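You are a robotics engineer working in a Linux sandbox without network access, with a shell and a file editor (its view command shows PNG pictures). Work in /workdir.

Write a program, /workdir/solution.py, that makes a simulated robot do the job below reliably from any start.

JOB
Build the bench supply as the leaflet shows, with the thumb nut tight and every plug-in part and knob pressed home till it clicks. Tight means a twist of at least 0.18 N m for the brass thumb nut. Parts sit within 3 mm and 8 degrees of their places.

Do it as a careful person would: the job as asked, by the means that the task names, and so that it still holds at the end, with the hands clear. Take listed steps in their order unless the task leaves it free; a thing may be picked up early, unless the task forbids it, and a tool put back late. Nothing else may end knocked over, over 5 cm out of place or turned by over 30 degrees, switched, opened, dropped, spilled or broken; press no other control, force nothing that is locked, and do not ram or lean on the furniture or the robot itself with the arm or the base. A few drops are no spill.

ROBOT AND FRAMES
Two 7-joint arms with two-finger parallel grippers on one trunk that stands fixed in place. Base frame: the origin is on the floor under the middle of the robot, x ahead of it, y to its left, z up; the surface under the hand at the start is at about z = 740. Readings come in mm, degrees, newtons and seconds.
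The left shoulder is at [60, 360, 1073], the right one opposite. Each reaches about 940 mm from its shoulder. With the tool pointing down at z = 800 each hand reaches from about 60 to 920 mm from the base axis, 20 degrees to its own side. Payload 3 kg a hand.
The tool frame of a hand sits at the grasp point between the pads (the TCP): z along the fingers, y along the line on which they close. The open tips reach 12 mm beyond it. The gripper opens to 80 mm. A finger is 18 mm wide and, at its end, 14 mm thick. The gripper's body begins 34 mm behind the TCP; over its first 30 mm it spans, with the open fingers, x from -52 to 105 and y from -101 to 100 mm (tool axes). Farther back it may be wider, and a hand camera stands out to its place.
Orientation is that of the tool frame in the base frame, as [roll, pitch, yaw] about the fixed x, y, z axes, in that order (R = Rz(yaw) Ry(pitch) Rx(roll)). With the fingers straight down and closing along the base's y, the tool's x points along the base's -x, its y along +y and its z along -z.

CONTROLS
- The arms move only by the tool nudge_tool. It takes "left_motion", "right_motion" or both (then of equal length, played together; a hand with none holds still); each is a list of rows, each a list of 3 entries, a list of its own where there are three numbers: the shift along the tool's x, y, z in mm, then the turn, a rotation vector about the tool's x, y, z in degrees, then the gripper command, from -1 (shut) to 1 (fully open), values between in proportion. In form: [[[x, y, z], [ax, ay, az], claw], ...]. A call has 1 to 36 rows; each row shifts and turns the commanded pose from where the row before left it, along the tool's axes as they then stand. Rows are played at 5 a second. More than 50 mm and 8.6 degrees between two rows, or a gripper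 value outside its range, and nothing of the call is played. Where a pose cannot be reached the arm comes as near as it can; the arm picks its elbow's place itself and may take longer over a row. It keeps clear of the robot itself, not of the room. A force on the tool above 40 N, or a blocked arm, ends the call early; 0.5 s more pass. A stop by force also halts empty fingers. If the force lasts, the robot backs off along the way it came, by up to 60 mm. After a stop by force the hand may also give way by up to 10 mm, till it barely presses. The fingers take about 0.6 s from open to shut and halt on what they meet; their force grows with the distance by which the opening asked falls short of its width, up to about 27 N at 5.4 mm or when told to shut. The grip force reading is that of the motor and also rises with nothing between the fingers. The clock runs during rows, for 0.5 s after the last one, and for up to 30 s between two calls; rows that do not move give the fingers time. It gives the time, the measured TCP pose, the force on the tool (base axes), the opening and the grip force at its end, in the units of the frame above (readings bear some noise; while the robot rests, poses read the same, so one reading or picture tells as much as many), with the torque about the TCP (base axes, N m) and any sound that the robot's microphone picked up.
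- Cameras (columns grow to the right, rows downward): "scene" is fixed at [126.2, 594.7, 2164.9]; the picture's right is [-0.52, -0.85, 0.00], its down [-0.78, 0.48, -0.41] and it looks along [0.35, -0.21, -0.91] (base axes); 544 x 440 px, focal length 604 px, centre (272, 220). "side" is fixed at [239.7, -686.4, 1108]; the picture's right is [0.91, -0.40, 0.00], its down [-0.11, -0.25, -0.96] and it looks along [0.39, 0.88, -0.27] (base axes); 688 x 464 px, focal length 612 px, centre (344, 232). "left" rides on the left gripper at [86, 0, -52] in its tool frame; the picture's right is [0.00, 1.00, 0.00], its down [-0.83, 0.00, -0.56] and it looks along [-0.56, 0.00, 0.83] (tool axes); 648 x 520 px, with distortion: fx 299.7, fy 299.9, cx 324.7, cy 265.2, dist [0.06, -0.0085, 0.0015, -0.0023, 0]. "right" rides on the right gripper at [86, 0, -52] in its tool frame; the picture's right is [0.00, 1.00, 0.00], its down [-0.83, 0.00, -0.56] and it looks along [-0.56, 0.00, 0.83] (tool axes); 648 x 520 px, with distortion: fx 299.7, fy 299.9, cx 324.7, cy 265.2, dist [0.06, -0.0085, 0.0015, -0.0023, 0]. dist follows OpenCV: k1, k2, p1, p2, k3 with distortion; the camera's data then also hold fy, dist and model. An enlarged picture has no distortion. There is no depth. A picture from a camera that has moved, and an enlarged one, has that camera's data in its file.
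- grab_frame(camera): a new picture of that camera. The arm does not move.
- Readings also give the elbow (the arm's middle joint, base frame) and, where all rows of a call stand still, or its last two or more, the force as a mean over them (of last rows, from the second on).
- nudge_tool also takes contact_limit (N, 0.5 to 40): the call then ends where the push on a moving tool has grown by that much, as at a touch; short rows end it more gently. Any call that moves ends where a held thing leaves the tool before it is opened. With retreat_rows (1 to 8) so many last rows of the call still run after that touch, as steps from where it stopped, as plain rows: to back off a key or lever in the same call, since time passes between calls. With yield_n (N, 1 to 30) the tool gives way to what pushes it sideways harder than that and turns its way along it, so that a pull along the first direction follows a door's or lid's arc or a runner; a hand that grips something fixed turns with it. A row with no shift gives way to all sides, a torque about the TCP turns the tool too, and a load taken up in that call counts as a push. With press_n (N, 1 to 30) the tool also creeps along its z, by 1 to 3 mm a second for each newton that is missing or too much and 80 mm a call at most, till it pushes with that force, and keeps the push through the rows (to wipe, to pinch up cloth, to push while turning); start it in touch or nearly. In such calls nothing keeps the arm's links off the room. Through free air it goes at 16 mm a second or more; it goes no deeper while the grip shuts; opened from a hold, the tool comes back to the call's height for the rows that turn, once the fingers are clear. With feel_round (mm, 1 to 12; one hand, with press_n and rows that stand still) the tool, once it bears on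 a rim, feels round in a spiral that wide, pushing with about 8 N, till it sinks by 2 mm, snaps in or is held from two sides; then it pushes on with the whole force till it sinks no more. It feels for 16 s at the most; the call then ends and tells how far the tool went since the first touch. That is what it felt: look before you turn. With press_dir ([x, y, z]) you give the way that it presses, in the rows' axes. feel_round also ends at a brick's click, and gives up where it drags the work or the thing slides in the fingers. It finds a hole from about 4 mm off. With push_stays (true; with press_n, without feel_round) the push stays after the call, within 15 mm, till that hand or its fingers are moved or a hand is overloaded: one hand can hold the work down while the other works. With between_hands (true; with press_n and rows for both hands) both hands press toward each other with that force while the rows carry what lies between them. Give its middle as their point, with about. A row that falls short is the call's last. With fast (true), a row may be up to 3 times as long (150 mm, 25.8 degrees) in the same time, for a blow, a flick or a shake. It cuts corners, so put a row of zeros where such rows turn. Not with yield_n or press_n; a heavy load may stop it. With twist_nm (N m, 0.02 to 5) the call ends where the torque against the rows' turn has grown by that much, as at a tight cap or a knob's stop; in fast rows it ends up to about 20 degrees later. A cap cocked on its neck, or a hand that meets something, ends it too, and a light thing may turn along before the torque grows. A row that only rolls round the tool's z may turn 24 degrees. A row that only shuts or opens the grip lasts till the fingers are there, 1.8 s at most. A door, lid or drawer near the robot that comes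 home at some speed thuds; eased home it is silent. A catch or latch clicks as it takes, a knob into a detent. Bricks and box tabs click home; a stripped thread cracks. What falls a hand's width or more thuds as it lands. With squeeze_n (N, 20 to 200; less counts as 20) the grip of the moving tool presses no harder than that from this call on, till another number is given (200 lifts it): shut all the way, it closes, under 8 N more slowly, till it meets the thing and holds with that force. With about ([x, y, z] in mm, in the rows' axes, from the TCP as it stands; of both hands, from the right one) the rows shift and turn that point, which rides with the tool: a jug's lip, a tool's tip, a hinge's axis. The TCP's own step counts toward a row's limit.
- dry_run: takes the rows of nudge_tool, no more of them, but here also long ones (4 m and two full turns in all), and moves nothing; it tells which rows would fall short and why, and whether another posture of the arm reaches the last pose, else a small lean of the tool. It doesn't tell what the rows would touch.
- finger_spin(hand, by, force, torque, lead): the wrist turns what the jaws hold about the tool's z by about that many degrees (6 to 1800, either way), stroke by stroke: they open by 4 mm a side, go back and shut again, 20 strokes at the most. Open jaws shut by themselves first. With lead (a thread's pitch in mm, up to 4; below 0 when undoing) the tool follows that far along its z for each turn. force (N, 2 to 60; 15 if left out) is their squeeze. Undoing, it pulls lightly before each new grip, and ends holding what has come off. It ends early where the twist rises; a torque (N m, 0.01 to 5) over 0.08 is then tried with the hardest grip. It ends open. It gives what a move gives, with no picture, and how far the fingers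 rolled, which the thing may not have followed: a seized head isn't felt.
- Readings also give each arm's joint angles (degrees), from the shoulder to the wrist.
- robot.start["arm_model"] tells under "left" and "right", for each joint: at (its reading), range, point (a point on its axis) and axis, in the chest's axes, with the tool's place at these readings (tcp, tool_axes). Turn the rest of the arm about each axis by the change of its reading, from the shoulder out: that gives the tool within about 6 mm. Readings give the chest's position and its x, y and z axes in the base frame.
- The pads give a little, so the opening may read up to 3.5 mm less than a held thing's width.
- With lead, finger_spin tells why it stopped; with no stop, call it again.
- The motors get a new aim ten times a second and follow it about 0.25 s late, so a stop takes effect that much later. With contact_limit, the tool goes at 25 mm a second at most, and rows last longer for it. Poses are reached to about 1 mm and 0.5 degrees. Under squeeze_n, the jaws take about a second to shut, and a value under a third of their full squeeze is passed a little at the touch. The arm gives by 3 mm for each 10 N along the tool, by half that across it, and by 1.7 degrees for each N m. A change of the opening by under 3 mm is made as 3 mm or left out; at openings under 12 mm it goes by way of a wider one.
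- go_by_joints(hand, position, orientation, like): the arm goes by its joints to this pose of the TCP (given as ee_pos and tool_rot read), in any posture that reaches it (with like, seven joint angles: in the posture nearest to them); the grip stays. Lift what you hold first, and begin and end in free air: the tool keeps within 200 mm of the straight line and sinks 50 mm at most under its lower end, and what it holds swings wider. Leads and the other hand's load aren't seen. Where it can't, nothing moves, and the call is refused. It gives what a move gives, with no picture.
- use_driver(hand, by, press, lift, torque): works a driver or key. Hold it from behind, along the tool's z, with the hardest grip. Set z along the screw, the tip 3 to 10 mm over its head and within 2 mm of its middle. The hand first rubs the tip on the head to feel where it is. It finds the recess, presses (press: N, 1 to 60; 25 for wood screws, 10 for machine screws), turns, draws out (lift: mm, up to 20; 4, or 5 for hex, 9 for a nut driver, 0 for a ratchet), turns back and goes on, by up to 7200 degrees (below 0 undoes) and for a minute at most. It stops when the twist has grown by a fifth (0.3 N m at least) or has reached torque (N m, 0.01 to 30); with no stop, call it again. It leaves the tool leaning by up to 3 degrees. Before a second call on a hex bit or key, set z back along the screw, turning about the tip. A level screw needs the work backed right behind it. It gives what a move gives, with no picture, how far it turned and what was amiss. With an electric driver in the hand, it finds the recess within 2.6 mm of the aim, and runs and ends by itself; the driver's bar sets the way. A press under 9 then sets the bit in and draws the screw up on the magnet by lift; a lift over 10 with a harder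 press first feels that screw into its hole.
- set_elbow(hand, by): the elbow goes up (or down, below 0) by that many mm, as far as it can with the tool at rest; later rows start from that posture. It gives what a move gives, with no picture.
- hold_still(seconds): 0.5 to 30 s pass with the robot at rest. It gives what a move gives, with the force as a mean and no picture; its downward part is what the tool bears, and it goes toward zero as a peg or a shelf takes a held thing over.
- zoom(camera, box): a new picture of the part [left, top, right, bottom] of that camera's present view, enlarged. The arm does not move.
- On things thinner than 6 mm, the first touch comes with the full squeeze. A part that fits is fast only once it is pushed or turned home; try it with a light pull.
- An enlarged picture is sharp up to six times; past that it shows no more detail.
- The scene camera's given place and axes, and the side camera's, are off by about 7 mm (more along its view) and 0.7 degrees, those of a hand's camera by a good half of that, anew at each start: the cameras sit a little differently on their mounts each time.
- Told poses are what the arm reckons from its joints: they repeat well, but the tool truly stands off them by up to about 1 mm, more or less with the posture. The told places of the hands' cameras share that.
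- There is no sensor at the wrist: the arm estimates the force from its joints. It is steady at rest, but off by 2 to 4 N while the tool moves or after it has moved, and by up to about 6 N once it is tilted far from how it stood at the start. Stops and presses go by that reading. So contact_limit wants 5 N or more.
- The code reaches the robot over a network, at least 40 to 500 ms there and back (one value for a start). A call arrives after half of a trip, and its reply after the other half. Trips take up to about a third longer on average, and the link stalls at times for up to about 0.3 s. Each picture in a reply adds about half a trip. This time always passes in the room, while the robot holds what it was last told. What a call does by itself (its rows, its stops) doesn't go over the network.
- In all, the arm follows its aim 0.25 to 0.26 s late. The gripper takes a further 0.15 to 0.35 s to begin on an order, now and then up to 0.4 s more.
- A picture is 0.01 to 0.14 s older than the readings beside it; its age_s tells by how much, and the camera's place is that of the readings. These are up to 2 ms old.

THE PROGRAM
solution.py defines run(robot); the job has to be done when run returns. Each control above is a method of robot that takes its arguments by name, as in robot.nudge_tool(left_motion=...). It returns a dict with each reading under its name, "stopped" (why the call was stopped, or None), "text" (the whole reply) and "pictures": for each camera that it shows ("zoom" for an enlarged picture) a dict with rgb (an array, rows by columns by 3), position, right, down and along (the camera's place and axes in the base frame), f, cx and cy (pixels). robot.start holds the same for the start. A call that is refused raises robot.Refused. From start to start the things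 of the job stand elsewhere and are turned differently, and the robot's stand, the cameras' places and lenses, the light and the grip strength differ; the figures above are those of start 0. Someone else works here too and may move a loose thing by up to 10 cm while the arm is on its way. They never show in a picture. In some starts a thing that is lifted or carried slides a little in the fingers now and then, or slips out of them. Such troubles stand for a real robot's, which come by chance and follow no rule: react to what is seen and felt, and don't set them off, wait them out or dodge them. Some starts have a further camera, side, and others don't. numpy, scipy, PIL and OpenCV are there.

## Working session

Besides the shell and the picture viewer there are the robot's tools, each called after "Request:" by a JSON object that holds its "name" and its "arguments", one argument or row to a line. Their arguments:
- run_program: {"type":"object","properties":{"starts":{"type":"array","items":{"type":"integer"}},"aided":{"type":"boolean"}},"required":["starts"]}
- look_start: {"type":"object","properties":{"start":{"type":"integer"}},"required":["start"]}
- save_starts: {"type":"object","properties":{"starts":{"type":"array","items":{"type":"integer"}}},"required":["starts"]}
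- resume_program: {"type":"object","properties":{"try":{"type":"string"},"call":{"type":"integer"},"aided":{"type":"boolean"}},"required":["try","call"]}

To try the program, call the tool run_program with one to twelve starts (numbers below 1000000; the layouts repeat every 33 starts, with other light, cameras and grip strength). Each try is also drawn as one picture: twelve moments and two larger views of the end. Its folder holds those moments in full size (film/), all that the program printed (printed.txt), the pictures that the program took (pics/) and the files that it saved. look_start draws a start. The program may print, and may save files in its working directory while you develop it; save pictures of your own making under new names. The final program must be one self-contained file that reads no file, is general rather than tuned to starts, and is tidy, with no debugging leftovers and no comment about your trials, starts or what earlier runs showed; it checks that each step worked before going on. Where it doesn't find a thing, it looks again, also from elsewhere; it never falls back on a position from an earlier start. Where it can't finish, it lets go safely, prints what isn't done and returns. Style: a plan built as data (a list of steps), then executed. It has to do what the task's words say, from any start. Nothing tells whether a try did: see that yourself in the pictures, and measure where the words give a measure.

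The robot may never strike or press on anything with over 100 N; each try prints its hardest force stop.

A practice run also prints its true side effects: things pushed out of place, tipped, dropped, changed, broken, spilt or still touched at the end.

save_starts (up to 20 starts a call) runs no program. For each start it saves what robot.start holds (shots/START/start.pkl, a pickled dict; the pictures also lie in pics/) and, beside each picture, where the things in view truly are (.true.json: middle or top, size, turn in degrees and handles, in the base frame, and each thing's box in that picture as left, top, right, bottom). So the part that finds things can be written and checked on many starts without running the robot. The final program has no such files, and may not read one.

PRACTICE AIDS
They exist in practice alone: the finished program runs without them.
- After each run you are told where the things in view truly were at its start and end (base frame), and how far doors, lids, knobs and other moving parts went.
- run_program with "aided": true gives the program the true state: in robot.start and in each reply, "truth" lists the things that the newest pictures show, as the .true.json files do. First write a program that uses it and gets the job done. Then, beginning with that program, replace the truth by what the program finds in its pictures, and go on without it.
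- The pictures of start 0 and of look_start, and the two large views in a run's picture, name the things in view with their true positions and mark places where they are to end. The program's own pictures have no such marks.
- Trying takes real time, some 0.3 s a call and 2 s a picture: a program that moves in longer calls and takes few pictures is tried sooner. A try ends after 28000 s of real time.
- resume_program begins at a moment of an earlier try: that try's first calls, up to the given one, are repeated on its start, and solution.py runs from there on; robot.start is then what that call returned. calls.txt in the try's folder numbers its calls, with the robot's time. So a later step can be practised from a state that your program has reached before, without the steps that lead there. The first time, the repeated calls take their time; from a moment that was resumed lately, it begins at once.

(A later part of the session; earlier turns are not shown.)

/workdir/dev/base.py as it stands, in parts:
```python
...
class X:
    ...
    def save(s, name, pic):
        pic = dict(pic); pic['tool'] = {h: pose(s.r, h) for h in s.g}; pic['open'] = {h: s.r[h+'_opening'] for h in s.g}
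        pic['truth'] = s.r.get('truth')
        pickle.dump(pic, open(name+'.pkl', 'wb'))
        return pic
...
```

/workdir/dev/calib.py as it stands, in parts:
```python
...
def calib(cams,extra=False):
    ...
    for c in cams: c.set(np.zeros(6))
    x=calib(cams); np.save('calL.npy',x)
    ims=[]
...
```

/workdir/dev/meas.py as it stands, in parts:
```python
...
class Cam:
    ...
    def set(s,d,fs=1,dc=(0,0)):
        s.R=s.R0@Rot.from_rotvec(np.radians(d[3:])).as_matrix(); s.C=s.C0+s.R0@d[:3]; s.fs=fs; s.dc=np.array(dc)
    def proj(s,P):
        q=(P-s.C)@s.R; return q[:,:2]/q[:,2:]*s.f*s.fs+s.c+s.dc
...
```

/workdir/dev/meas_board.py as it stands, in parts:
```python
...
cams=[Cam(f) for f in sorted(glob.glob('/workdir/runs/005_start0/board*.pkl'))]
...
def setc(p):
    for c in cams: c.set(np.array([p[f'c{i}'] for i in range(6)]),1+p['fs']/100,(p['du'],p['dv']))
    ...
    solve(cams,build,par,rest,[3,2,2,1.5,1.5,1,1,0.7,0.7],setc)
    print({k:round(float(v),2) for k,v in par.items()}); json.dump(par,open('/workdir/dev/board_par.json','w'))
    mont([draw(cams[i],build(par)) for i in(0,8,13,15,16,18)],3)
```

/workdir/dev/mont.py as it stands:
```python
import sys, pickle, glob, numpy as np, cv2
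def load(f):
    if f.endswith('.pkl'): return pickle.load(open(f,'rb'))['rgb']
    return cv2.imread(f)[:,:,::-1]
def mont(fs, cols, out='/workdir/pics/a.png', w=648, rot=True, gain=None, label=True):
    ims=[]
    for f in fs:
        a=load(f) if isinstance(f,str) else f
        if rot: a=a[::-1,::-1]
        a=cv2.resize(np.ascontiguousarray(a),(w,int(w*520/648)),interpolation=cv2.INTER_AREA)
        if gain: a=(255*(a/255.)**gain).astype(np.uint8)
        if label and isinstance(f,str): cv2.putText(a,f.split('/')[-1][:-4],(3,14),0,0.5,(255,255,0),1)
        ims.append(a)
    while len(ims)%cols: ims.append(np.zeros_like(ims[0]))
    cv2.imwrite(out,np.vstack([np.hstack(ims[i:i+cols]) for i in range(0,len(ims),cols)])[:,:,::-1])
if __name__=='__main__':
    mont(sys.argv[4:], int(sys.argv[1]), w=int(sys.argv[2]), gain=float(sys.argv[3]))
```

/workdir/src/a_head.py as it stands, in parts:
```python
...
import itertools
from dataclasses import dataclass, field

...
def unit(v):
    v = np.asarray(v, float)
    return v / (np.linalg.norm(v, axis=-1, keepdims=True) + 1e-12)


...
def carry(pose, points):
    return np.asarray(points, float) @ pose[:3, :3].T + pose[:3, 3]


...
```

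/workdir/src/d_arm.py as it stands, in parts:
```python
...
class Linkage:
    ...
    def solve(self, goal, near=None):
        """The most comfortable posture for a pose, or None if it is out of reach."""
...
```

Request:
{"name": "run_program", "arguments": {
  "starts": [0,1,5,6],
  "aided": true
}}

```text
start 0: the program ran to its end; ended at 77 s after 41 calls; force stops 0; side effects: none; picture: runs/007_start0/film.png
truly, at the start (base frame, mm): supply chassis middle [616.0, 244.0, 786.0], turned -90.0 degrees; ring transformer middle [762.0, 639.0, 766.0], turned -91.0 degrees; clamp disc middle [507.0, 661.0, 753.0], turned -36.0 degrees; brass thumb nut middle [673.0, 688.0, 747.0], turned -153.0 degrees; finned regulator middle [746.0, 296.0, 763.0], turned 84.0 degrees; finned regulator middle [442.0, -42.0, 751.0], turned -120.0 degrees; fan cassette middle [671.0, -48.0, 761.0], turned 102.0 degrees; square rectifier middle [839.0, 561.0, 748.0], turned 34.0 degrees; blue capacitor middle [577.0, 635.0, 763.0], turned 113.0 degrees; blue capacitor middle [435.0, 622.0, 751.0], turned -53.0 degrees; blue capacitor middle [614.0, 587.0, 763.0], turned 114.0 degrees; blue capacitor middle [655.0, 486.0, 763.0], turned -127.0 degrees; orange relay middle [819.0, -51.0, 750.0], turned -4.0 degrees; orange relay middle [793.0, -188.0, 750.0], turned 136.0 degrees; red blade fuse middle [487.0, 514.0, 755.0], turned -180.0 degrees; blue blade fuse middle [472.0, 187.0, 745.0], turned -68.0 degrees
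truly, at the end (base frame, mm): supply chassis middle [616.0, 244.0, 786.0], turned -90.0 degrees; ring transformer middle [762.0, 639.0, 766.0], turned -91.0 degrees; clamp disc middle [507.0, 661.0, 753.0], turned -36.0 degrees; brass thumb nut middle [673.0, 688.0, 747.0], turned -153.0 degrees; finned regulator middle [746.0, 296.0, 763.0], turned 84.0 degrees; finned regulator middle [442.0, -42.0, 751.0], turned -120.0 degrees; fan cassette middle [671.0, -48.0, 761.0], turned 102.0 degrees; square rectifier middle [839.0, 561.0, 748.0], turned 34.0 degrees; blue capacitor middle [577.0, 635.0, 763.0], turned 113.0 degrees; blue capacitor middle [435.0, 622.0, 751.0], turned -53.0 degrees; blue capacitor middle [614.0, 587.0, 763.0], turned 114.0 degrees; blue capacitor middle [655.0, 486.0, 763.0], turned -127.0 degrees; orange relay middle [819.0, -51.0, 750.0], turned -4.0 degrees; orange relay middle [793.0, -188.0, 750.0], turned 136.0 degrees; red blade fuse middle [487.0, 514.0, 755.0], turned -180.0 degrees; blue blade fuse middle [472.0, 187.0, 745.0], turned -68.0 degrees
unreachable left [ 729.61103072  700.         1012.51341915]
unreachable right [ 709.61103072    0.         1012.51341915]
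unreachable right [694.34792314 150.62858113 922.47279399]
short right [ 330. -420. 1030.] 2.5 0.4 [-13. -50.  -0. 167.  -0.  63. -13.] [ 13.  -2. -14.   0. -12.   1.  10.] None
dict_keys(['stopped', 'text', '1.04 times; it has an f, cx and cy of its own', 'truth', 'pictures'])

start 1: the program ran to its end; ended at 86 s after 41 calls; force stops 0; side effects: none; picture: runs/007_start1/film.png
truly, at the start (base frame, mm): supply chassis middle [666.0, 244.0, 786.0], turned -90.0 degrees; ring transformer middle [767.0, 679.0, 754.0], turned -46.0 degrees; clamp disc middle [368.0, 389.0, 746.0], turned -174.0 degrees; brass thumb nut middle [585.0, 500.0, 759.0], turned -134.0 degrees; finned regulator middle [506.0, 220.0, 751.0], turned -11.0 degrees; finned regulator middle [714.0, 42.0, 763.0], turned -118.0 degrees; fan cassette middle [639.0, 2.0, 761.0], turned -178.0 degrees; square rectifier middle [836.0, 521.0, 760.0], turned 39.0 degrees; blue capacitor middle [552.0, 494.0, 763.0], turned 35.0 degrees; blue capacitor middle [517.0, 571.0, 751.0], turned -176.0 degrees; blue capacitor middle [729.0, 460.0, 763.0], turned 33.0 degrees; blue capacitor middle [498.0, 418.0, 751.0], turned -23.0 degrees; orange relay middle [583.0, -86.0, 762.0], turned -177.0 degrees; orange relay middle [522.0, 115.0, 750.0], turned 4.0 degrees; red blade fuse middle [668.0, 585.0, 757.0], turned 57.0 degrees; blue blade fuse middle [511.0, 278.0, 745.0], turned -133.0 degrees
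truly, at the end (base frame, mm): supply chassis middle [666.0, 244.0, 786.0], turned -90.0 degrees; ring transformer middle [767.0, 679.0, 754.0], turned -46.0 degrees; clamp disc middle [368.0, 389.0, 746.0], turned -174.0 degrees; brass thumb nut middle [585.0, 500.0, 759.0], turned -134.0 degrees; finned regulator middle [506.0, 220.0, 751.0], turned -11.0 degrees; finned regulator middle [714.0, 42.0, 763.0], turned -118.0 degrees; fan cassette middle [639.0, 2.0, 761.0], turned -178.0 degrees; square rectifier middle [836.0, 521.0, 760.0], turned 39.0 degrees; blue capacitor middle [552.0, 494.0, 763.0], turned 35.0 degrees; blue capacitor middle [517.0, 571.0, 751.0], turned -176.0 degrees; blue capacitor middle [729.0, 460.0, 763.0], turned 33.0 degrees; blue capacitor middle [498.0, 418.0, 751.0], turned -23.0 degrees; orange relay middle [583.0, -86.0, 762.0], turned -177.0 degrees; orange relay middle [522.0, 115.0, 750.0], turned 4.0 degrees; red blade fuse middle [668.0, 585.0, 757.0], turned 57.0 degrees; blue blade fuse middle [511.0, 278.0, 745.0], turned -133.0 degrees
unreachable left [ 729.61103072  700.         1012.51341915]
unreachable right [ 709.61103072    0.         1012.51341915]
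unreachable right [744.34792314 150.62858113 922.47279399]
dict_keys(['stopped', 'text', '1.04 times; it has an f, cx and cy of its own', 'truth', 'pictures'])

start 5: the program ran to its end; ended at 72 s after 41 calls; force stops 0; side effects: none; picture: runs/007_start5/film.png
truly, at the start (base frame, mm): supply chassis middle [608.0, 299.0, 786.0], turned -179.0 degrees; ring transformer middle [763.0, 638.0, 766.0], turned -14.0 degrees; clamp disc middle [610.0, 672.0, 746.0], turned 76.0 degrees; brass thumb nut middle [670.0, 459.0, 759.0], turned 36.0 degrees; finned regulator middle [778.0, -146.0, 763.0], turned 8.0 degrees; finned regulator middle [729.0, 71.0, 763.0], turned 52.0 degrees; fan cassette middle [580.0, -103.0, 761.0], turned 98.0 degrees; square rectifier middle [494.0, 522.0, 760.0], turned 97.0 degrees; blue capacitor middle [787.0, 558.0, 763.0], turned 95.0 degrees; blue capacitor middle [606.0, 432.0, 763.0], turned -178.0 degrees; blue capacitor middle [443.0, 347.0, 751.0], turned 92.0 degrees; blue capacitor middle [463.0, 575.0, 751.0], turned 111.0 degrees; orange relay middle [774.0, -5.0, 762.0], turned 50.0 degrees; orange relay middle [760.0, -86.0, 762.0], turned 1.0 degrees; red blade fuse middle [841.0, 471.0, 745.0], turned -62.0 degrees; blue blade fuse middle [757.0, 710.0, 745.0], turned 61.0 degrees
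truly, at the end (base frame, mm): supply chassis middle [608.0, 299.0, 786.0], turned -179.0 degrees; ring transformer middle [763.0, 638.0, 766.0], turned -14.0 degrees; clamp disc middle [610.0, 672.0, 746.0], turned 76.0 degrees; brass thumb nut middle [670.0, 459.0, 759.0], turned 36.0 degrees; finned regulator middle [778.0, -146.0, 763.0], turned 8.0 degrees; finned regulator middle [729.0, 71.0, 763.0], turned 52.0 degrees; fan cassette middle [580.0, -103.0, 761.0], turned 98.0 degrees; square rectifier middle [494.0, 522.0, 760.0], turned 97.0 degrees; blue capacitor middle [787.0, 558.0, 763.0], turned 95.0 degrees; blue capacitor middle [606.0, 432.0, 763.0], turned -178.0 degrees; blue capacitor middle [443.0, 347.0, 751.0], turned 92.0 degrees; blue capacitor middle [463.0, 575.0, 751.0], turned 111.0 degrees; orange relay middle [774.0, -5.0, 762.0], turned 50.0 degrees; orange relay middle [760.0, -86.0, 762.0], turned 1.0 degrees; red blade fuse middle [841.0, 471.0, 745.0], turned -62.0 degrees; blue blade fuse middle [757.0, 710.0, 745.0], turned 61.0 degrees
unreachable left [ 729.61103072  700.         1012.51341915]
unreachable right [ 709.61103072    0.         1012.51341915]
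unreachable right [686.34792314 205.62858113 922.47279399]
short right [ 330. -420. 1030.] 3.4 0.3 [-13. -50.  -0. 167.  -0.  63. -13.] [ 14.  -1. -13.  -1. -12.   2.  10.] None
dict_keys(['stopped', 'text', '1.04 times; it has an f, cx and cy of its own', 'truth', 'pictures'])

start 6: the program ran to its end; ended at 80 s after 43 calls; force stops 1, the hardest at 61 N; side effects: none; picture: runs/007_start6/film.png
truly, at the start (base frame, mm): supply chassis middle [616.0, 194.0, 786.0], turned -90.0 degrees; ring transformer middle [758.0, 575.0, 766.0], turned -63.0 degrees; clamp disc middle [696.0, 673.0, 746.0], turned -63.0 degrees; brass thumb nut middle [740.0, 245.0, 759.0], turned -103.0 degrees; finned regulator middle [509.0, 10.0, 763.0], turned 104.0 degrees; finned regulator middle [477.0, -122.0, 759.0], turned 42.0 degrees; fan cassette middle [746.0, -126.0, 761.0], turned 179.0 degrees; square rectifier middle [612.0, 399.0, 760.0], turned 118.0 degrees; blue capacitor middle [667.0, 571.0, 763.0], turned 163.0 degrees; blue capacitor middle [630.0, 582.0, 763.0], turned -4.0 degrees; blue capacitor middle [410.0, 387.0, 751.0], turned 176.0 degrees; blue capacitor middle [474.0, 169.0, 757.0], turned -139.0 degrees; orange relay middle [618.0, -1.0, 762.0], turned 71.0 degrees; orange relay middle [657.0, -188.0, 762.0], turned -69.0 degrees; red blade fuse middle [556.0, 583.0, 757.0], turned 93.0 degrees; blue blade fuse middle [812.0, 431.0, 745.0], turned -127.0 degrees
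truly, at the end (base frame, mm): supply chassis middle [616.0, 194.0, 786.0], turned -90.0 degrees; ring transformer middle [758.0, 575.0, 766.0], turned -63.0 degrees; clamp disc middle [696.0, 673.0, 746.0], turned -63.0 degrees; brass thumb nut middle [740.0, 245.0, 759.0], turned -103.0 degrees; finned regulator middle [509.0, 10.0, 763.0], turned 104.0 degrees; finned regulator middle [477.0, -122.0, 759.0], turned 42.0 degrees; fan cassette middle [746.0, -126.0, 761.0], turned 179.0 degrees; square rectifier middle [612.0, 399.0, 760.0], turned 118.0 degrees; blue capacitor middle [667.0, 571.0, 763.0], turned 163.0 degrees; blue capacitor middle [630.0, 582.0, 763.0], turned -4.0 degrees; blue capacitor middle [410.0, 387.0, 751.0], turned 176.0 degrees; blue capacitor middle [474.0, 169.0, 757.0], turned -139.0 degrees; orange relay middle [618.0, -1.0, 762.0], turned 71.0 degrees; orange relay middle [657.0, -188.0, 762.0], turned -69.0 degrees; red blade fuse middle [556.0, 583.0, 757.0], turned 93.0 degrees; blue blade fuse middle [812.0, 431.0, 745.0], turned -127.0 degrees
short left [ 510.  730. 1013.] 30.4 0.6 [-36.  16.  -1. 104.  -9.  72. -33.] [ 18.  -2. -16.   3.   4.  -1.   0.] stopped in row 9 (left hand): the force on the tool passed its limit at 61 N (the readings are from after the stop); the commanded pose is now the measured one
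unreachable left [ 729.61103072  700.         1012.51341915]
short left [ 330.  640. 1030.] 2.1 0.4 [-46. -25.   0. 151.   0.  54. -46.] [ 10.   0. -10.  -0.  -5.   0.   4.] None
unreachable right [ 709.61103072    0.         1012.51341915]
dict_keys(['stopped', 'text', '1.04 times; it has an f, cx and cy of its own', 'truth', 'pictures'])
```

```bash
cd /workdir; ls runs
```

```text
002_start1
003_start0
004_start0
005_start0
006_start0
007_start0
007_start1
007_start5
007_start6
```

```bash
cd /workdir; R=runs/007_start6; python3 dev/mont.py 4 480 0.8 $R/left_s?.pkl $R/right_s?.pkl $R/left_b1.pkl $R/right_f0.pkl $R/right_f1.pkl
```

```text
(no output)
```

View /workdir/pics/a.png

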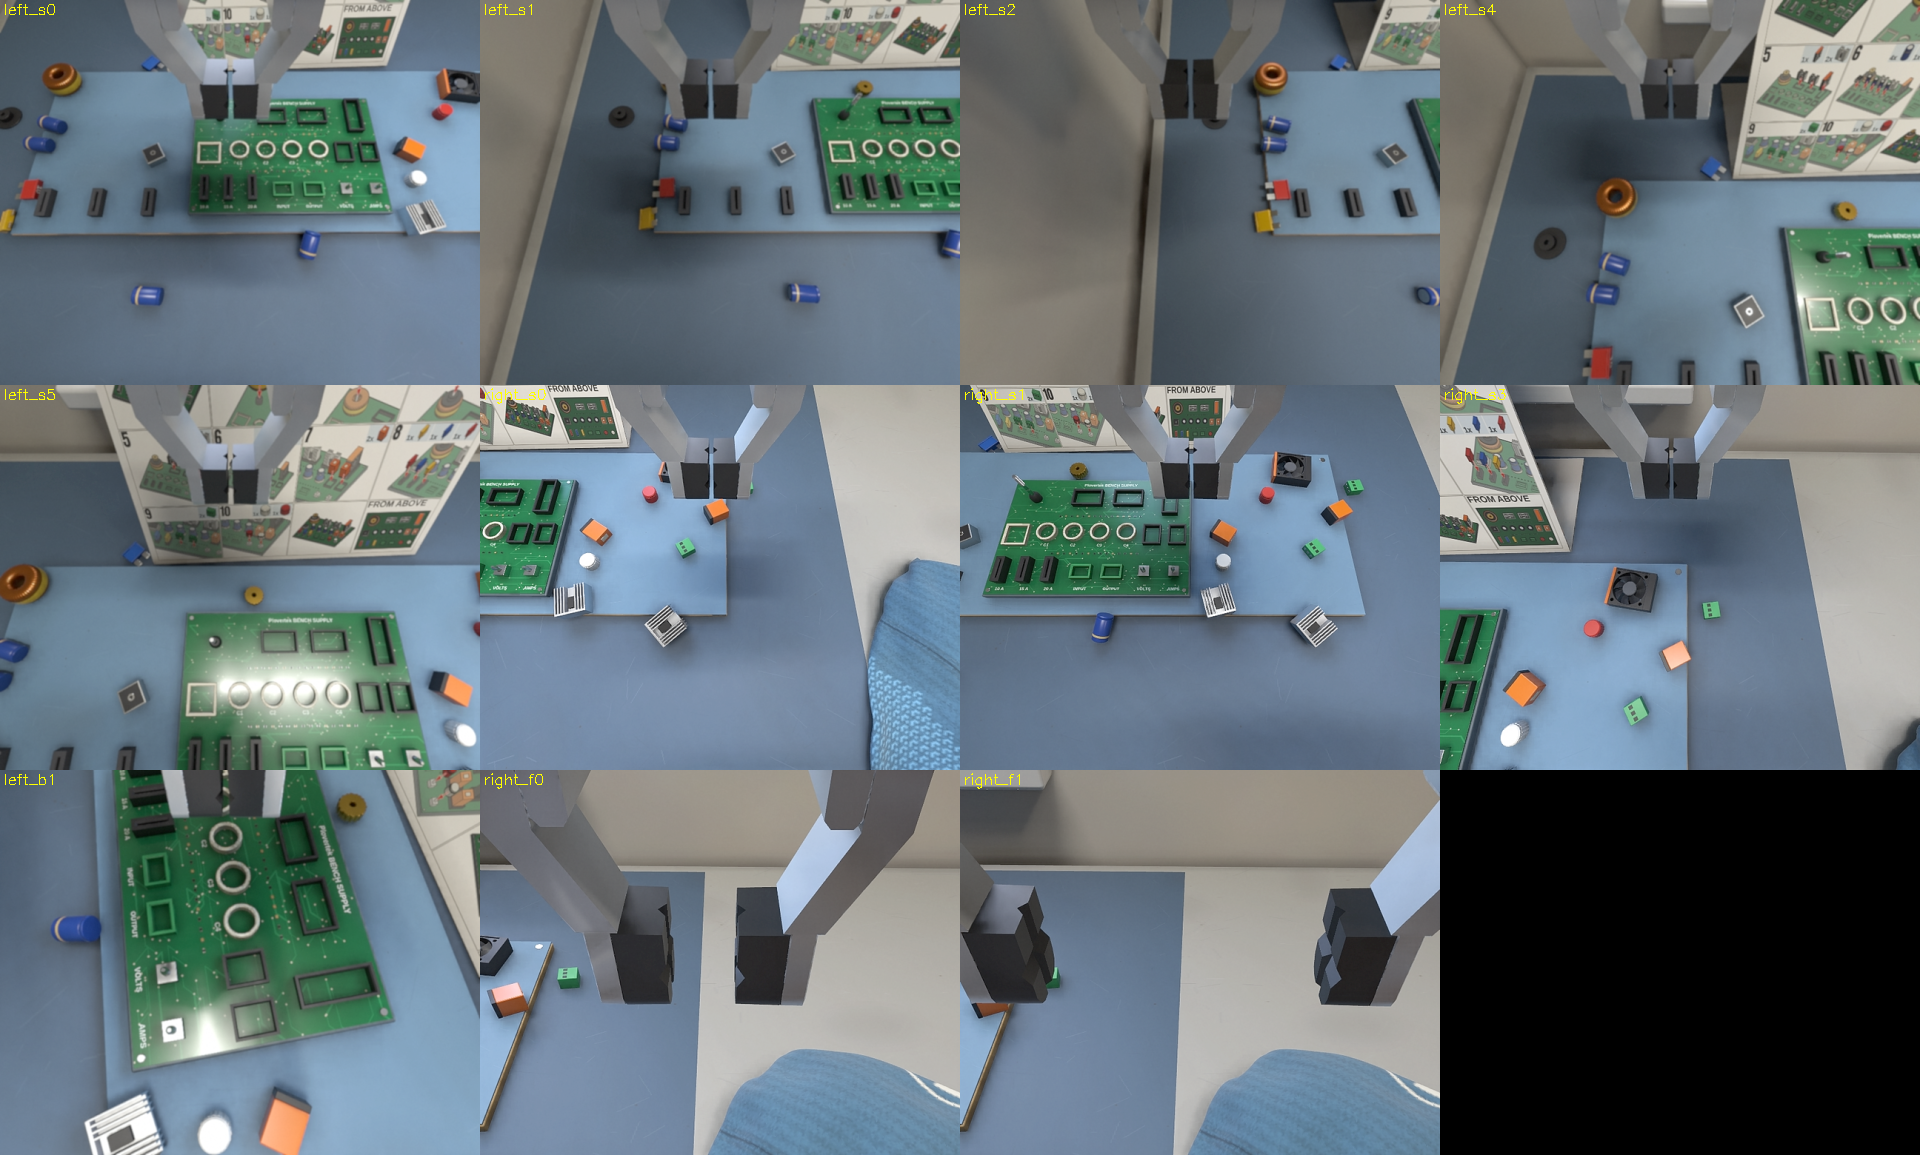

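View /workdir/runs/007_start6/film.png

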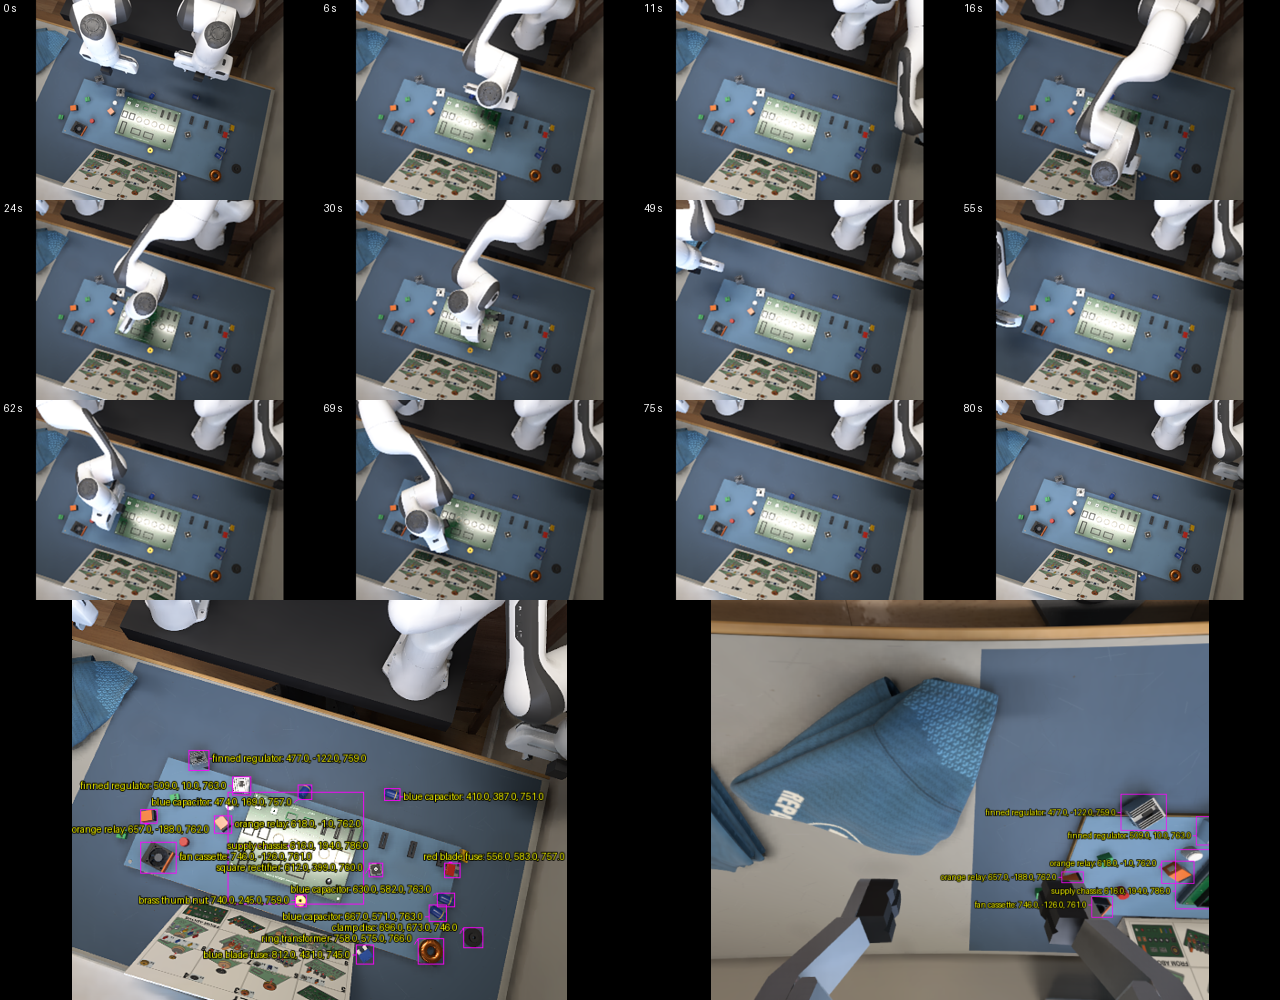

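```bash
cd /workdir/dev
python3 - <<'EOF'
from meas import *
x=np.load('calL.npy')
def ortho(c,z,S=1):
    gy,gx=np.meshgrid(np.arange(950,-300,-1/S),np.arange(1100,250,-1/S))
    P=np.c_[gx.ravel(),gy.ravel(),np.full(gx.size,z)]
    uv=c.proj(P); uv[((P-c.C)@c.R)[:,2]<10]=-5
    uv=uv.reshape(gx.shape+(2,)).astype(np.float32)
    return cv2.remap(c.rgb,uv[...,0],uv[...,1],cv2.INTER_LINEAR)
def C(n):
    c=Cam(f'../runs/007_start0/{n}.pkl'); 
    if n[0]=='l': c.set(x[:6])
    return c
ims=[]
for names,z in((('left_s4','left_s2','right_s3','right_s1'),740),(('left_s4','left_s1','right_s3','right_s1'),752)):
    a=[ortho(C(n),z) for n in names]; im=np.zeros_like(a[0])
    im[:450,:650]=a[0][:450,:650]; im[450:,:650]=a[1][450:,:650]; im[:450,650:]=a[2][:450,650:]; im[450:,650:]=a[3][450:,650:]
    im=(255*(im/255.)**0.7).astype(np.uint8)
    for X in range(300,1100,100): cv2.putText(im,str(X),(2,1100-X),0,0.4,(255,255,0)); im[1100-X,::4]=255
    for Y in range(-200,950,100): cv2.putText(im,str(Y),(950-Y,12),0,0.4,(255,255,0)); im[::4,950-Y]=255
    ims.append(im)
cv2.imwrite('../pics/a.png',np.vstack([ims[0],ims[1][250:650]])[...,::-1])
EOF
```

```text
(no output)
```

View /workdir/pics/a.png

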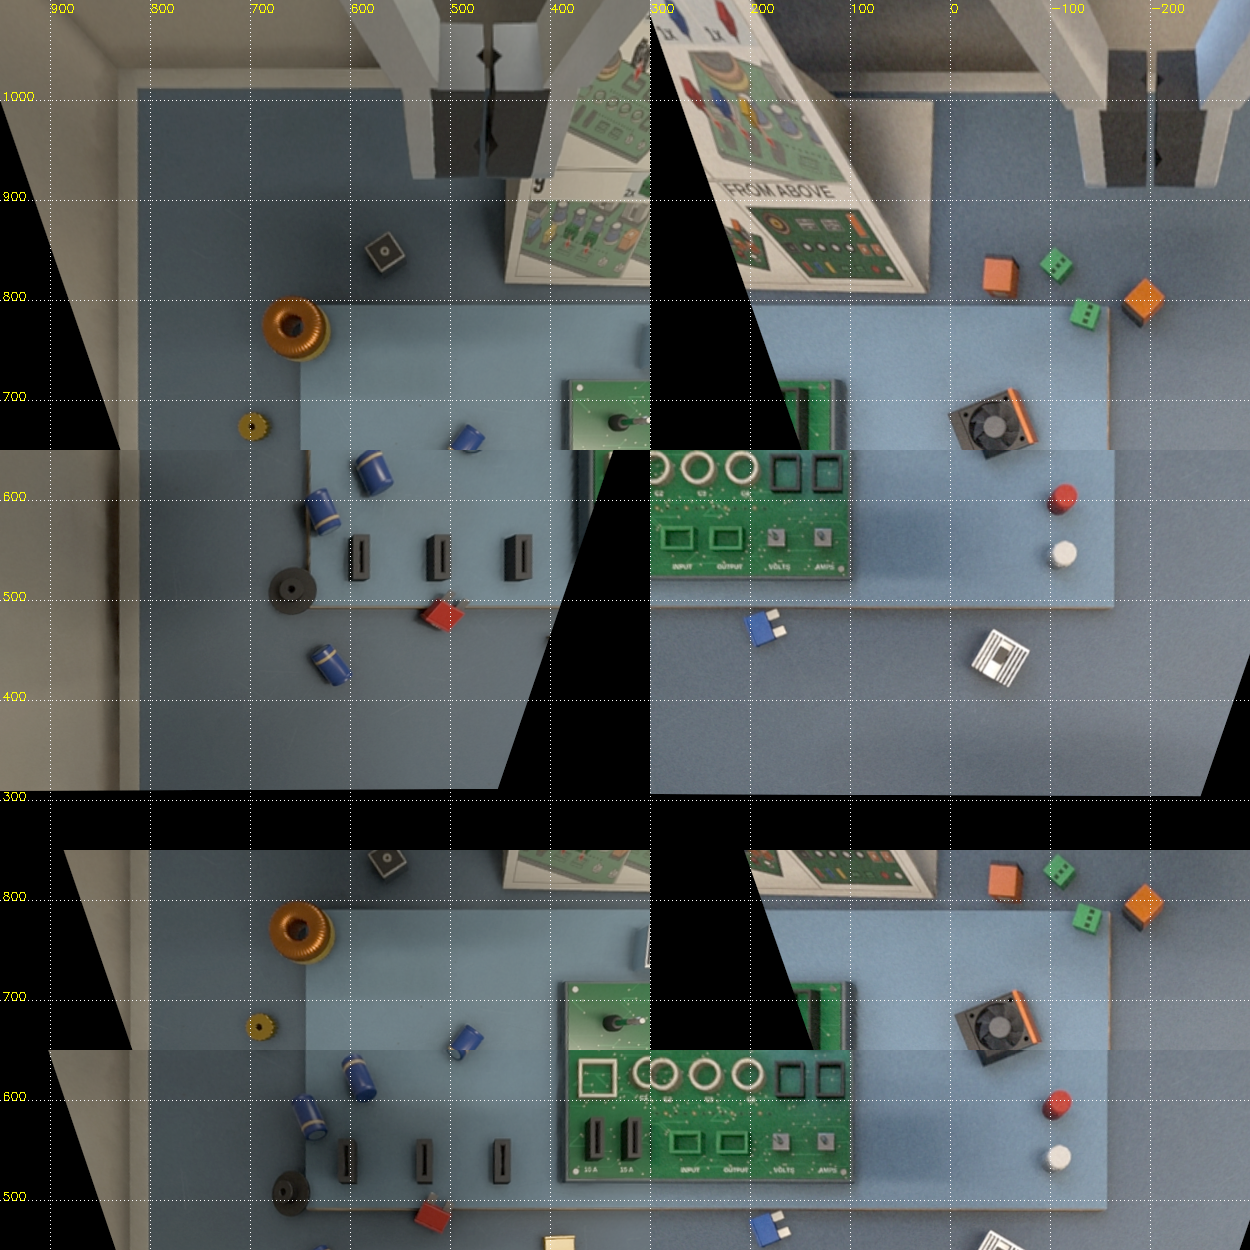

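```bash
cd /workdir/dev; cat > room_overlay.py <<'EOF'
import pickle,json,numpy as np,cv2,sys
def over(s,cam,M,sc=1):
    st=pickle.load(open(f'../shots/{s}/start.pkl','rb'))
    if cam not in st['pictures']: return np.zeros((440,544,3),np.uint8)
    p=st['pictures'][cam]; R=np.array([p['right'],p['down'],p['along']]).T
    im=np.ascontiguousarray((255*(p['rgb']/255.)**0.8).astype(np.uint8))
    def poly(P,col):
        q=(np.array(P,float)+[M[0],M[1],0]-p['position'])@R; uv=q[:,:2]/q[:,2:]*p['f']+[p['cx'],p['cy']]
        cv2.polylines(im,[np.int32(uv*16)],True,col,1,cv2.LINE_AA,4)
    poly([(-150,-400,752),(150,-400,752),(150,400,752),(-150,400,752)],(255,0,255))
    poly([(171,-224,740),(171,200,740),(311,200,1003),(311,-224,1003)],(255,0,0))
    poly([(-370,-590,740),(370,-590,740),(370,567,740),(-370,567,740)],(255,255,0))
    poly([(345,-300,880),(345,300,880)],(0,255,0))
    cv2.putText(im,str(s),(5,20),0,0.7,(255,255,0),2)
    return cv2.resize(im,(544,440))
def matof(s):
    c=json.load(open(f'../shots/{s}/pics/000_scene.true.json'))['things'][0]['centre']
    return (c[0]+25,c[1]) if s!=5 else (641,244)
if __name__=='__main__':
    ims=[over(s,'scene',matof(s)) for s in (1,3,4,5,8,9,10,11)]+[over(0,'side',matof(0))]
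    cv2.imwrite('../pics/a.png',np.vstack([np.hstack(ims[i:i+3]) for i in (0,3,6)])[...,::-1])
EOF
python3 room_overlay.py
```

```text
(no output)
```

View /workdir/pics/a.png

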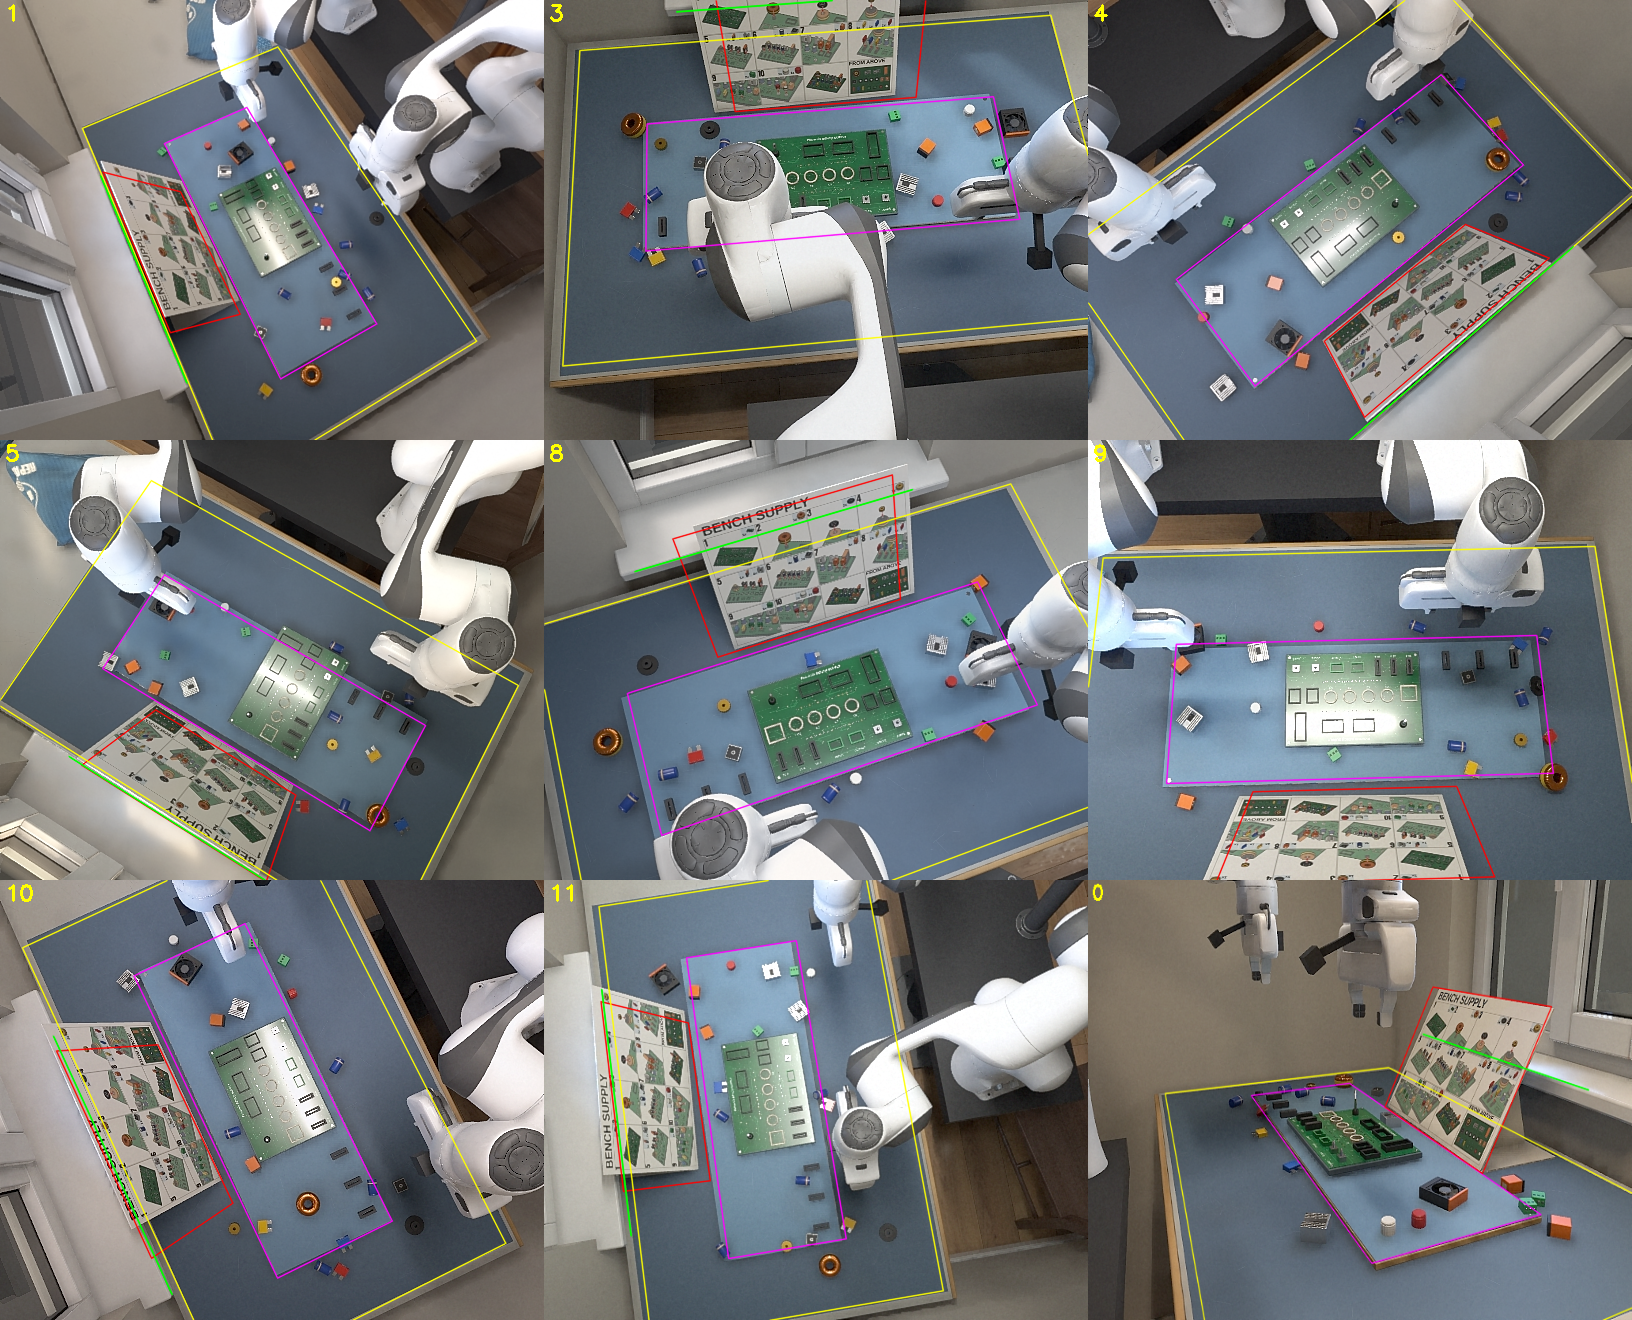

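```bash
cd /workdir
cat > src/b_shape.py <<'EOF'
# ---------------------------------------------------------------- shapes

@dataclass
class Solid:
    """A convex piece of a shape. Its paint names a colour of PAINTS, if it has a telling one."""
    corners: np.ndarray
    paint: str = None
    bevel: float = 0.0
    outlined: bool = True

    def moved(self, pose):
        return Solid(carry(pose, self.corners), self.paint, self.bevel, self.outlined)


def cuboid(size, at=(0, 0, 0), paint=None, **more):
    signs = np.array(list(itertools.product((-0.5, 0.5), repeat=3)))
    return Solid(signs * size + at, paint, **more)


def lathed(profile, paint=None, at=(0, 0, 0), sides=28, **more):
    """A solid of revolution about z, from (radius, height) pairs."""
    around = np.arange(sides) * 2 * np.pi / sides
    rings = [np.c_[r * np.cos(around), r * np.sin(around), np.full(sides, z)] for r, z in profile]
    return Solid(np.vstack(rings) + at, paint, **more)


def drum(radius, low, high, paint=None, **more):
    return lathed([(radius, low), (radius, high)], paint, **more)


def spread(amounts):
    """Deals samples out to items by their amounts: each sample's item and its place in 0..1."""
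    ends = np.cumsum(amounts)
    marks = np.arange(0.5, ends[-1])
    item = np.searchsorted(ends, marks)
    return item, (ends[item] - marks) / np.asarray(amounts)[item]


class Shape:
    """Convex solids, sampled along their edges and over their faces."""

    def __init__(self, solids, edge_step=2.0, face_step=3.0):
        self.corners = np.vstack([solid.corners for solid in solids])
        hulls = [ConvexHull(solid.corners) for solid in solids]
        self.planes = [np.unique(hull.equations.round(4), axis=0) for hull in hulls]
        edges, faces = [], []
        for number, (solid, hull) in enumerate(zip(solids, hulls)):
            samples = self.sample_faces(solid, hull, face_step)
            faces.append(samples[self.exposed(samples[:, :3], number)])
            if solid.outlined:
                samples = self.sample_edges(solid, hull, edge_step)
                samples = samples[self.exposed(samples[:, :3], number)]
                samples[:, :3] -= 0.29 * solid.bevel * (samples[:, 6:9] + samples[:, 9:12])
                edges.append(samples)
        self.edge, self.along, self.left, self.right = np.split(np.vstack(edges), 4, axis=1)
        self.crease = (self.left * self.right).sum(1) < 0.8
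        faces = np.vstack(faces)
        self.face, self.normal, self.paint = faces[:, :3], faces[:, 3:6], faces[:, 6].astype(int)
        self.patch = face_step ** 2

    @staticmethod
    def sample_faces(solid, hull, step):
        a, b, c = hull.points[hull.simplices].transpose(1, 0, 2)
        item, place = spread(np.linalg.norm(np.cross(b - a, c - a), axis=1) / 2 / step ** 2)
        out, across = np.sqrt(place)[:, None], (np.arange(len(item)) * 0.618034 % 1)[:, None]
        points = a[item] + out * ((b - a)[item] + across * (c - b)[item])
        paint = list(PAINTS).index(solid.paint) if solid.paint else len(PAINTS)
        return np.c_[points, hull.equations[item, :3], np.full(len(item), paint)]

    @staticmethod
    def sample_edges(solid, hull, step):
        normals = hull.equations[:, :3]
        lines = np.array([np.r_[hull.points[np.delete(simplex, k)].ravel(), normals[i], normals[j]]
                          for i, simplex in enumerate(hull.simplices)
                          for k, j in enumerate(hull.neighbors[i])
                          if j > i and normals[i] @ normals[j] < 0.9999])
        run = lines[:, 3:6] - lines[:, :3]
        item, place = spread(np.linalg.norm(run, axis=1) / step)
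        return np.c_[lines[item, :3] + place[:, None] * run[item], unit(run)[item], lines[item, 6:]]

    def exposed(self, points, own):
        outside = np.ones(len(points), bool)
        for number, planes in enumerate(self.planes):
            if number != own:
                outside &= (points @ planes[:, :3].T + planes[:, 3]).max(1) > 0.02
        return outside

    def unblocked(self, points, eye):
        """Which points the shape itself does not hide from an eye."""
        free = np.ones(len(points), bool)
        for planes in self.planes:
            start = points @ planes[:, :3].T + planes[:, 3]
            rate = planes[:, :3] @ eye + planes[:, 3] - start
            crossing = -start / np.where(abs(rate) < 1e-9, 1e-9, rate)
            enter = np.where(rate <= -1e-9, crossing, 0).max(1).clip(0)
            leave = np.where(rate > -1e-9, crossing, 1).min(1)
            free &= (leave - enter) * np.linalg.norm(eye - points, axis=1) < 1.0
        return free

    def edges_from(self, eye):
        """The edge samples that show from an eye, and which of them lie on the outline."""
        sight = unit(eye - self.edge)
        left, right = (sight * self.left).sum(1), (sight * self.right).sum(1)
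        outline = (left > 0) != (right > 0)
        shown = np.flatnonzero(outline | self.crease & (left > 0))
        shown = shown[self.unblocked(self.edge[shown], eye)]
        return shown, outline[shown]

    @cached_property
    def aspects(self):
        """For directions all round: samples of the edges and faces that show, with weights."""
        index = np.arange(240) + 0.5
        height, around = 1 - index / 120, index * 2.399963
        across = np.sqrt(1 - height ** 2)
        directions = np.c_[across * np.cos(around), across * np.sin(around), height]
        edges, faces, areas = [], [], []
        for direction in directions:
            eye = direction * 7 * abs(self.corners).max()
            shown, outline = self.edges_from(eye)
            edges.append(shown[spread(90 * (1 + outline) / (1 + outline).sum())[0]])
            area = (unit(eye - self.face) * self.normal).sum(1).clip(0)
            area *= self.unblocked(self.face, eye)
            faces.append(spread(140 * area / area.sum())[0])
            areas.append(area.sum() * self.patch)
        return directions, np.array(edges), np.array(faces), np.array(areas)


EOF
sed -i 's/^from dataclasses import dataclass, field/from dataclasses import dataclass, field\nfrom functools import cached_property/' src/a_head.py
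cd dev; python3 - <<'EOF'
from meas_board import *
import meas_board as mb
par=json.load(open('board_par.json'))
C=[f'c{i}' for i in range(6)]
# right camera
from calib import calib
rc=[Cam(f) for f in sorted(glob.glob('/workdir/runs/005_start0/rboard*.pkl'))+sorted(glob.glob('/workdir/runs/007_start0/right_b*.pkl'))]
x=calib(rc)
p=dict(par)
for i in range(6): p[f'c{i}']=x[i]
def setr(p):
    for c in rc: c.set(np.array([p[f'c{i}'] for i in range(6)]))
solve(rc,build,p,C,[5,4,3,2,2,1,1],setr,False); solve(rc,build,p,C+['x','y','yaw'],[1,1,0.7],setr)
print({k:round(p[k],2) for k in C+['x','y','z','yaw']}); np.save('calR.npy',[p[k] for k in C]); np.save('calL.npy',[par[k] for k in C])
# heights along axis of bolt / shaft
setc(par)
def strip(c,u,v,z0,z1,S=12):
    R=Rot.from_euler('z',par['yaw'],degrees=True).as_matrix(); o=R@[u,v,0]+[par['x'],par['y'],par['z']]
    e=np.cross(c.C-o,Z); e/=np.linalg.norm(e)
    a,z=np.meshgrid(np.arange(-10,10,1/S),np.arange(z1,z0,-1/S))
    uv=c.proj(o+a.reshape(-1,1)*e+z.reshape(-1,1)*Z).reshape(a.shape+(2,)).astype(np.float32)
    im=cv2.remap(c.rgb,uv[...,0],uv[...,1],cv2.INTER_LINEAR)
    for k in range(z0,z1,2): im[int((z1-k)*S)-1,:25]=(255,255,0); cv2.putText(im,str(k),(26,int((z1-k)*S)+3),0,0.35,(255,255,0))
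    return im
cv2.imwrite('../pics/a.png',np.hstack([strip(cams[16],-103,60,0,60),strip(cams[18],80,-66,0,60)])[...,::-1])
EOF
```

```text
14 [ 3.3600e+00  2.4000e-01 -8.5000e-01 -3.0000e-02  3.0000e-02  2.0000e-02
  7.6726e+02] med 0.10271400485574134
1 5722 med 0.24
1 5796 med 0.233
0.7 5678 med 0.226
{'c0': np.float64(2.47), 'c1': np.float64(1.62), 'c2': np.float64(-3.1), 'c3': np.float64(-0.03), 'c4': np.float64(0.16), 'c5': np.float64(-0.22), 'x': np.float64(616.29), 'y': np.float64(244.42), 'z': 769.7, 'yaw': np.float64(-89.91)}
```

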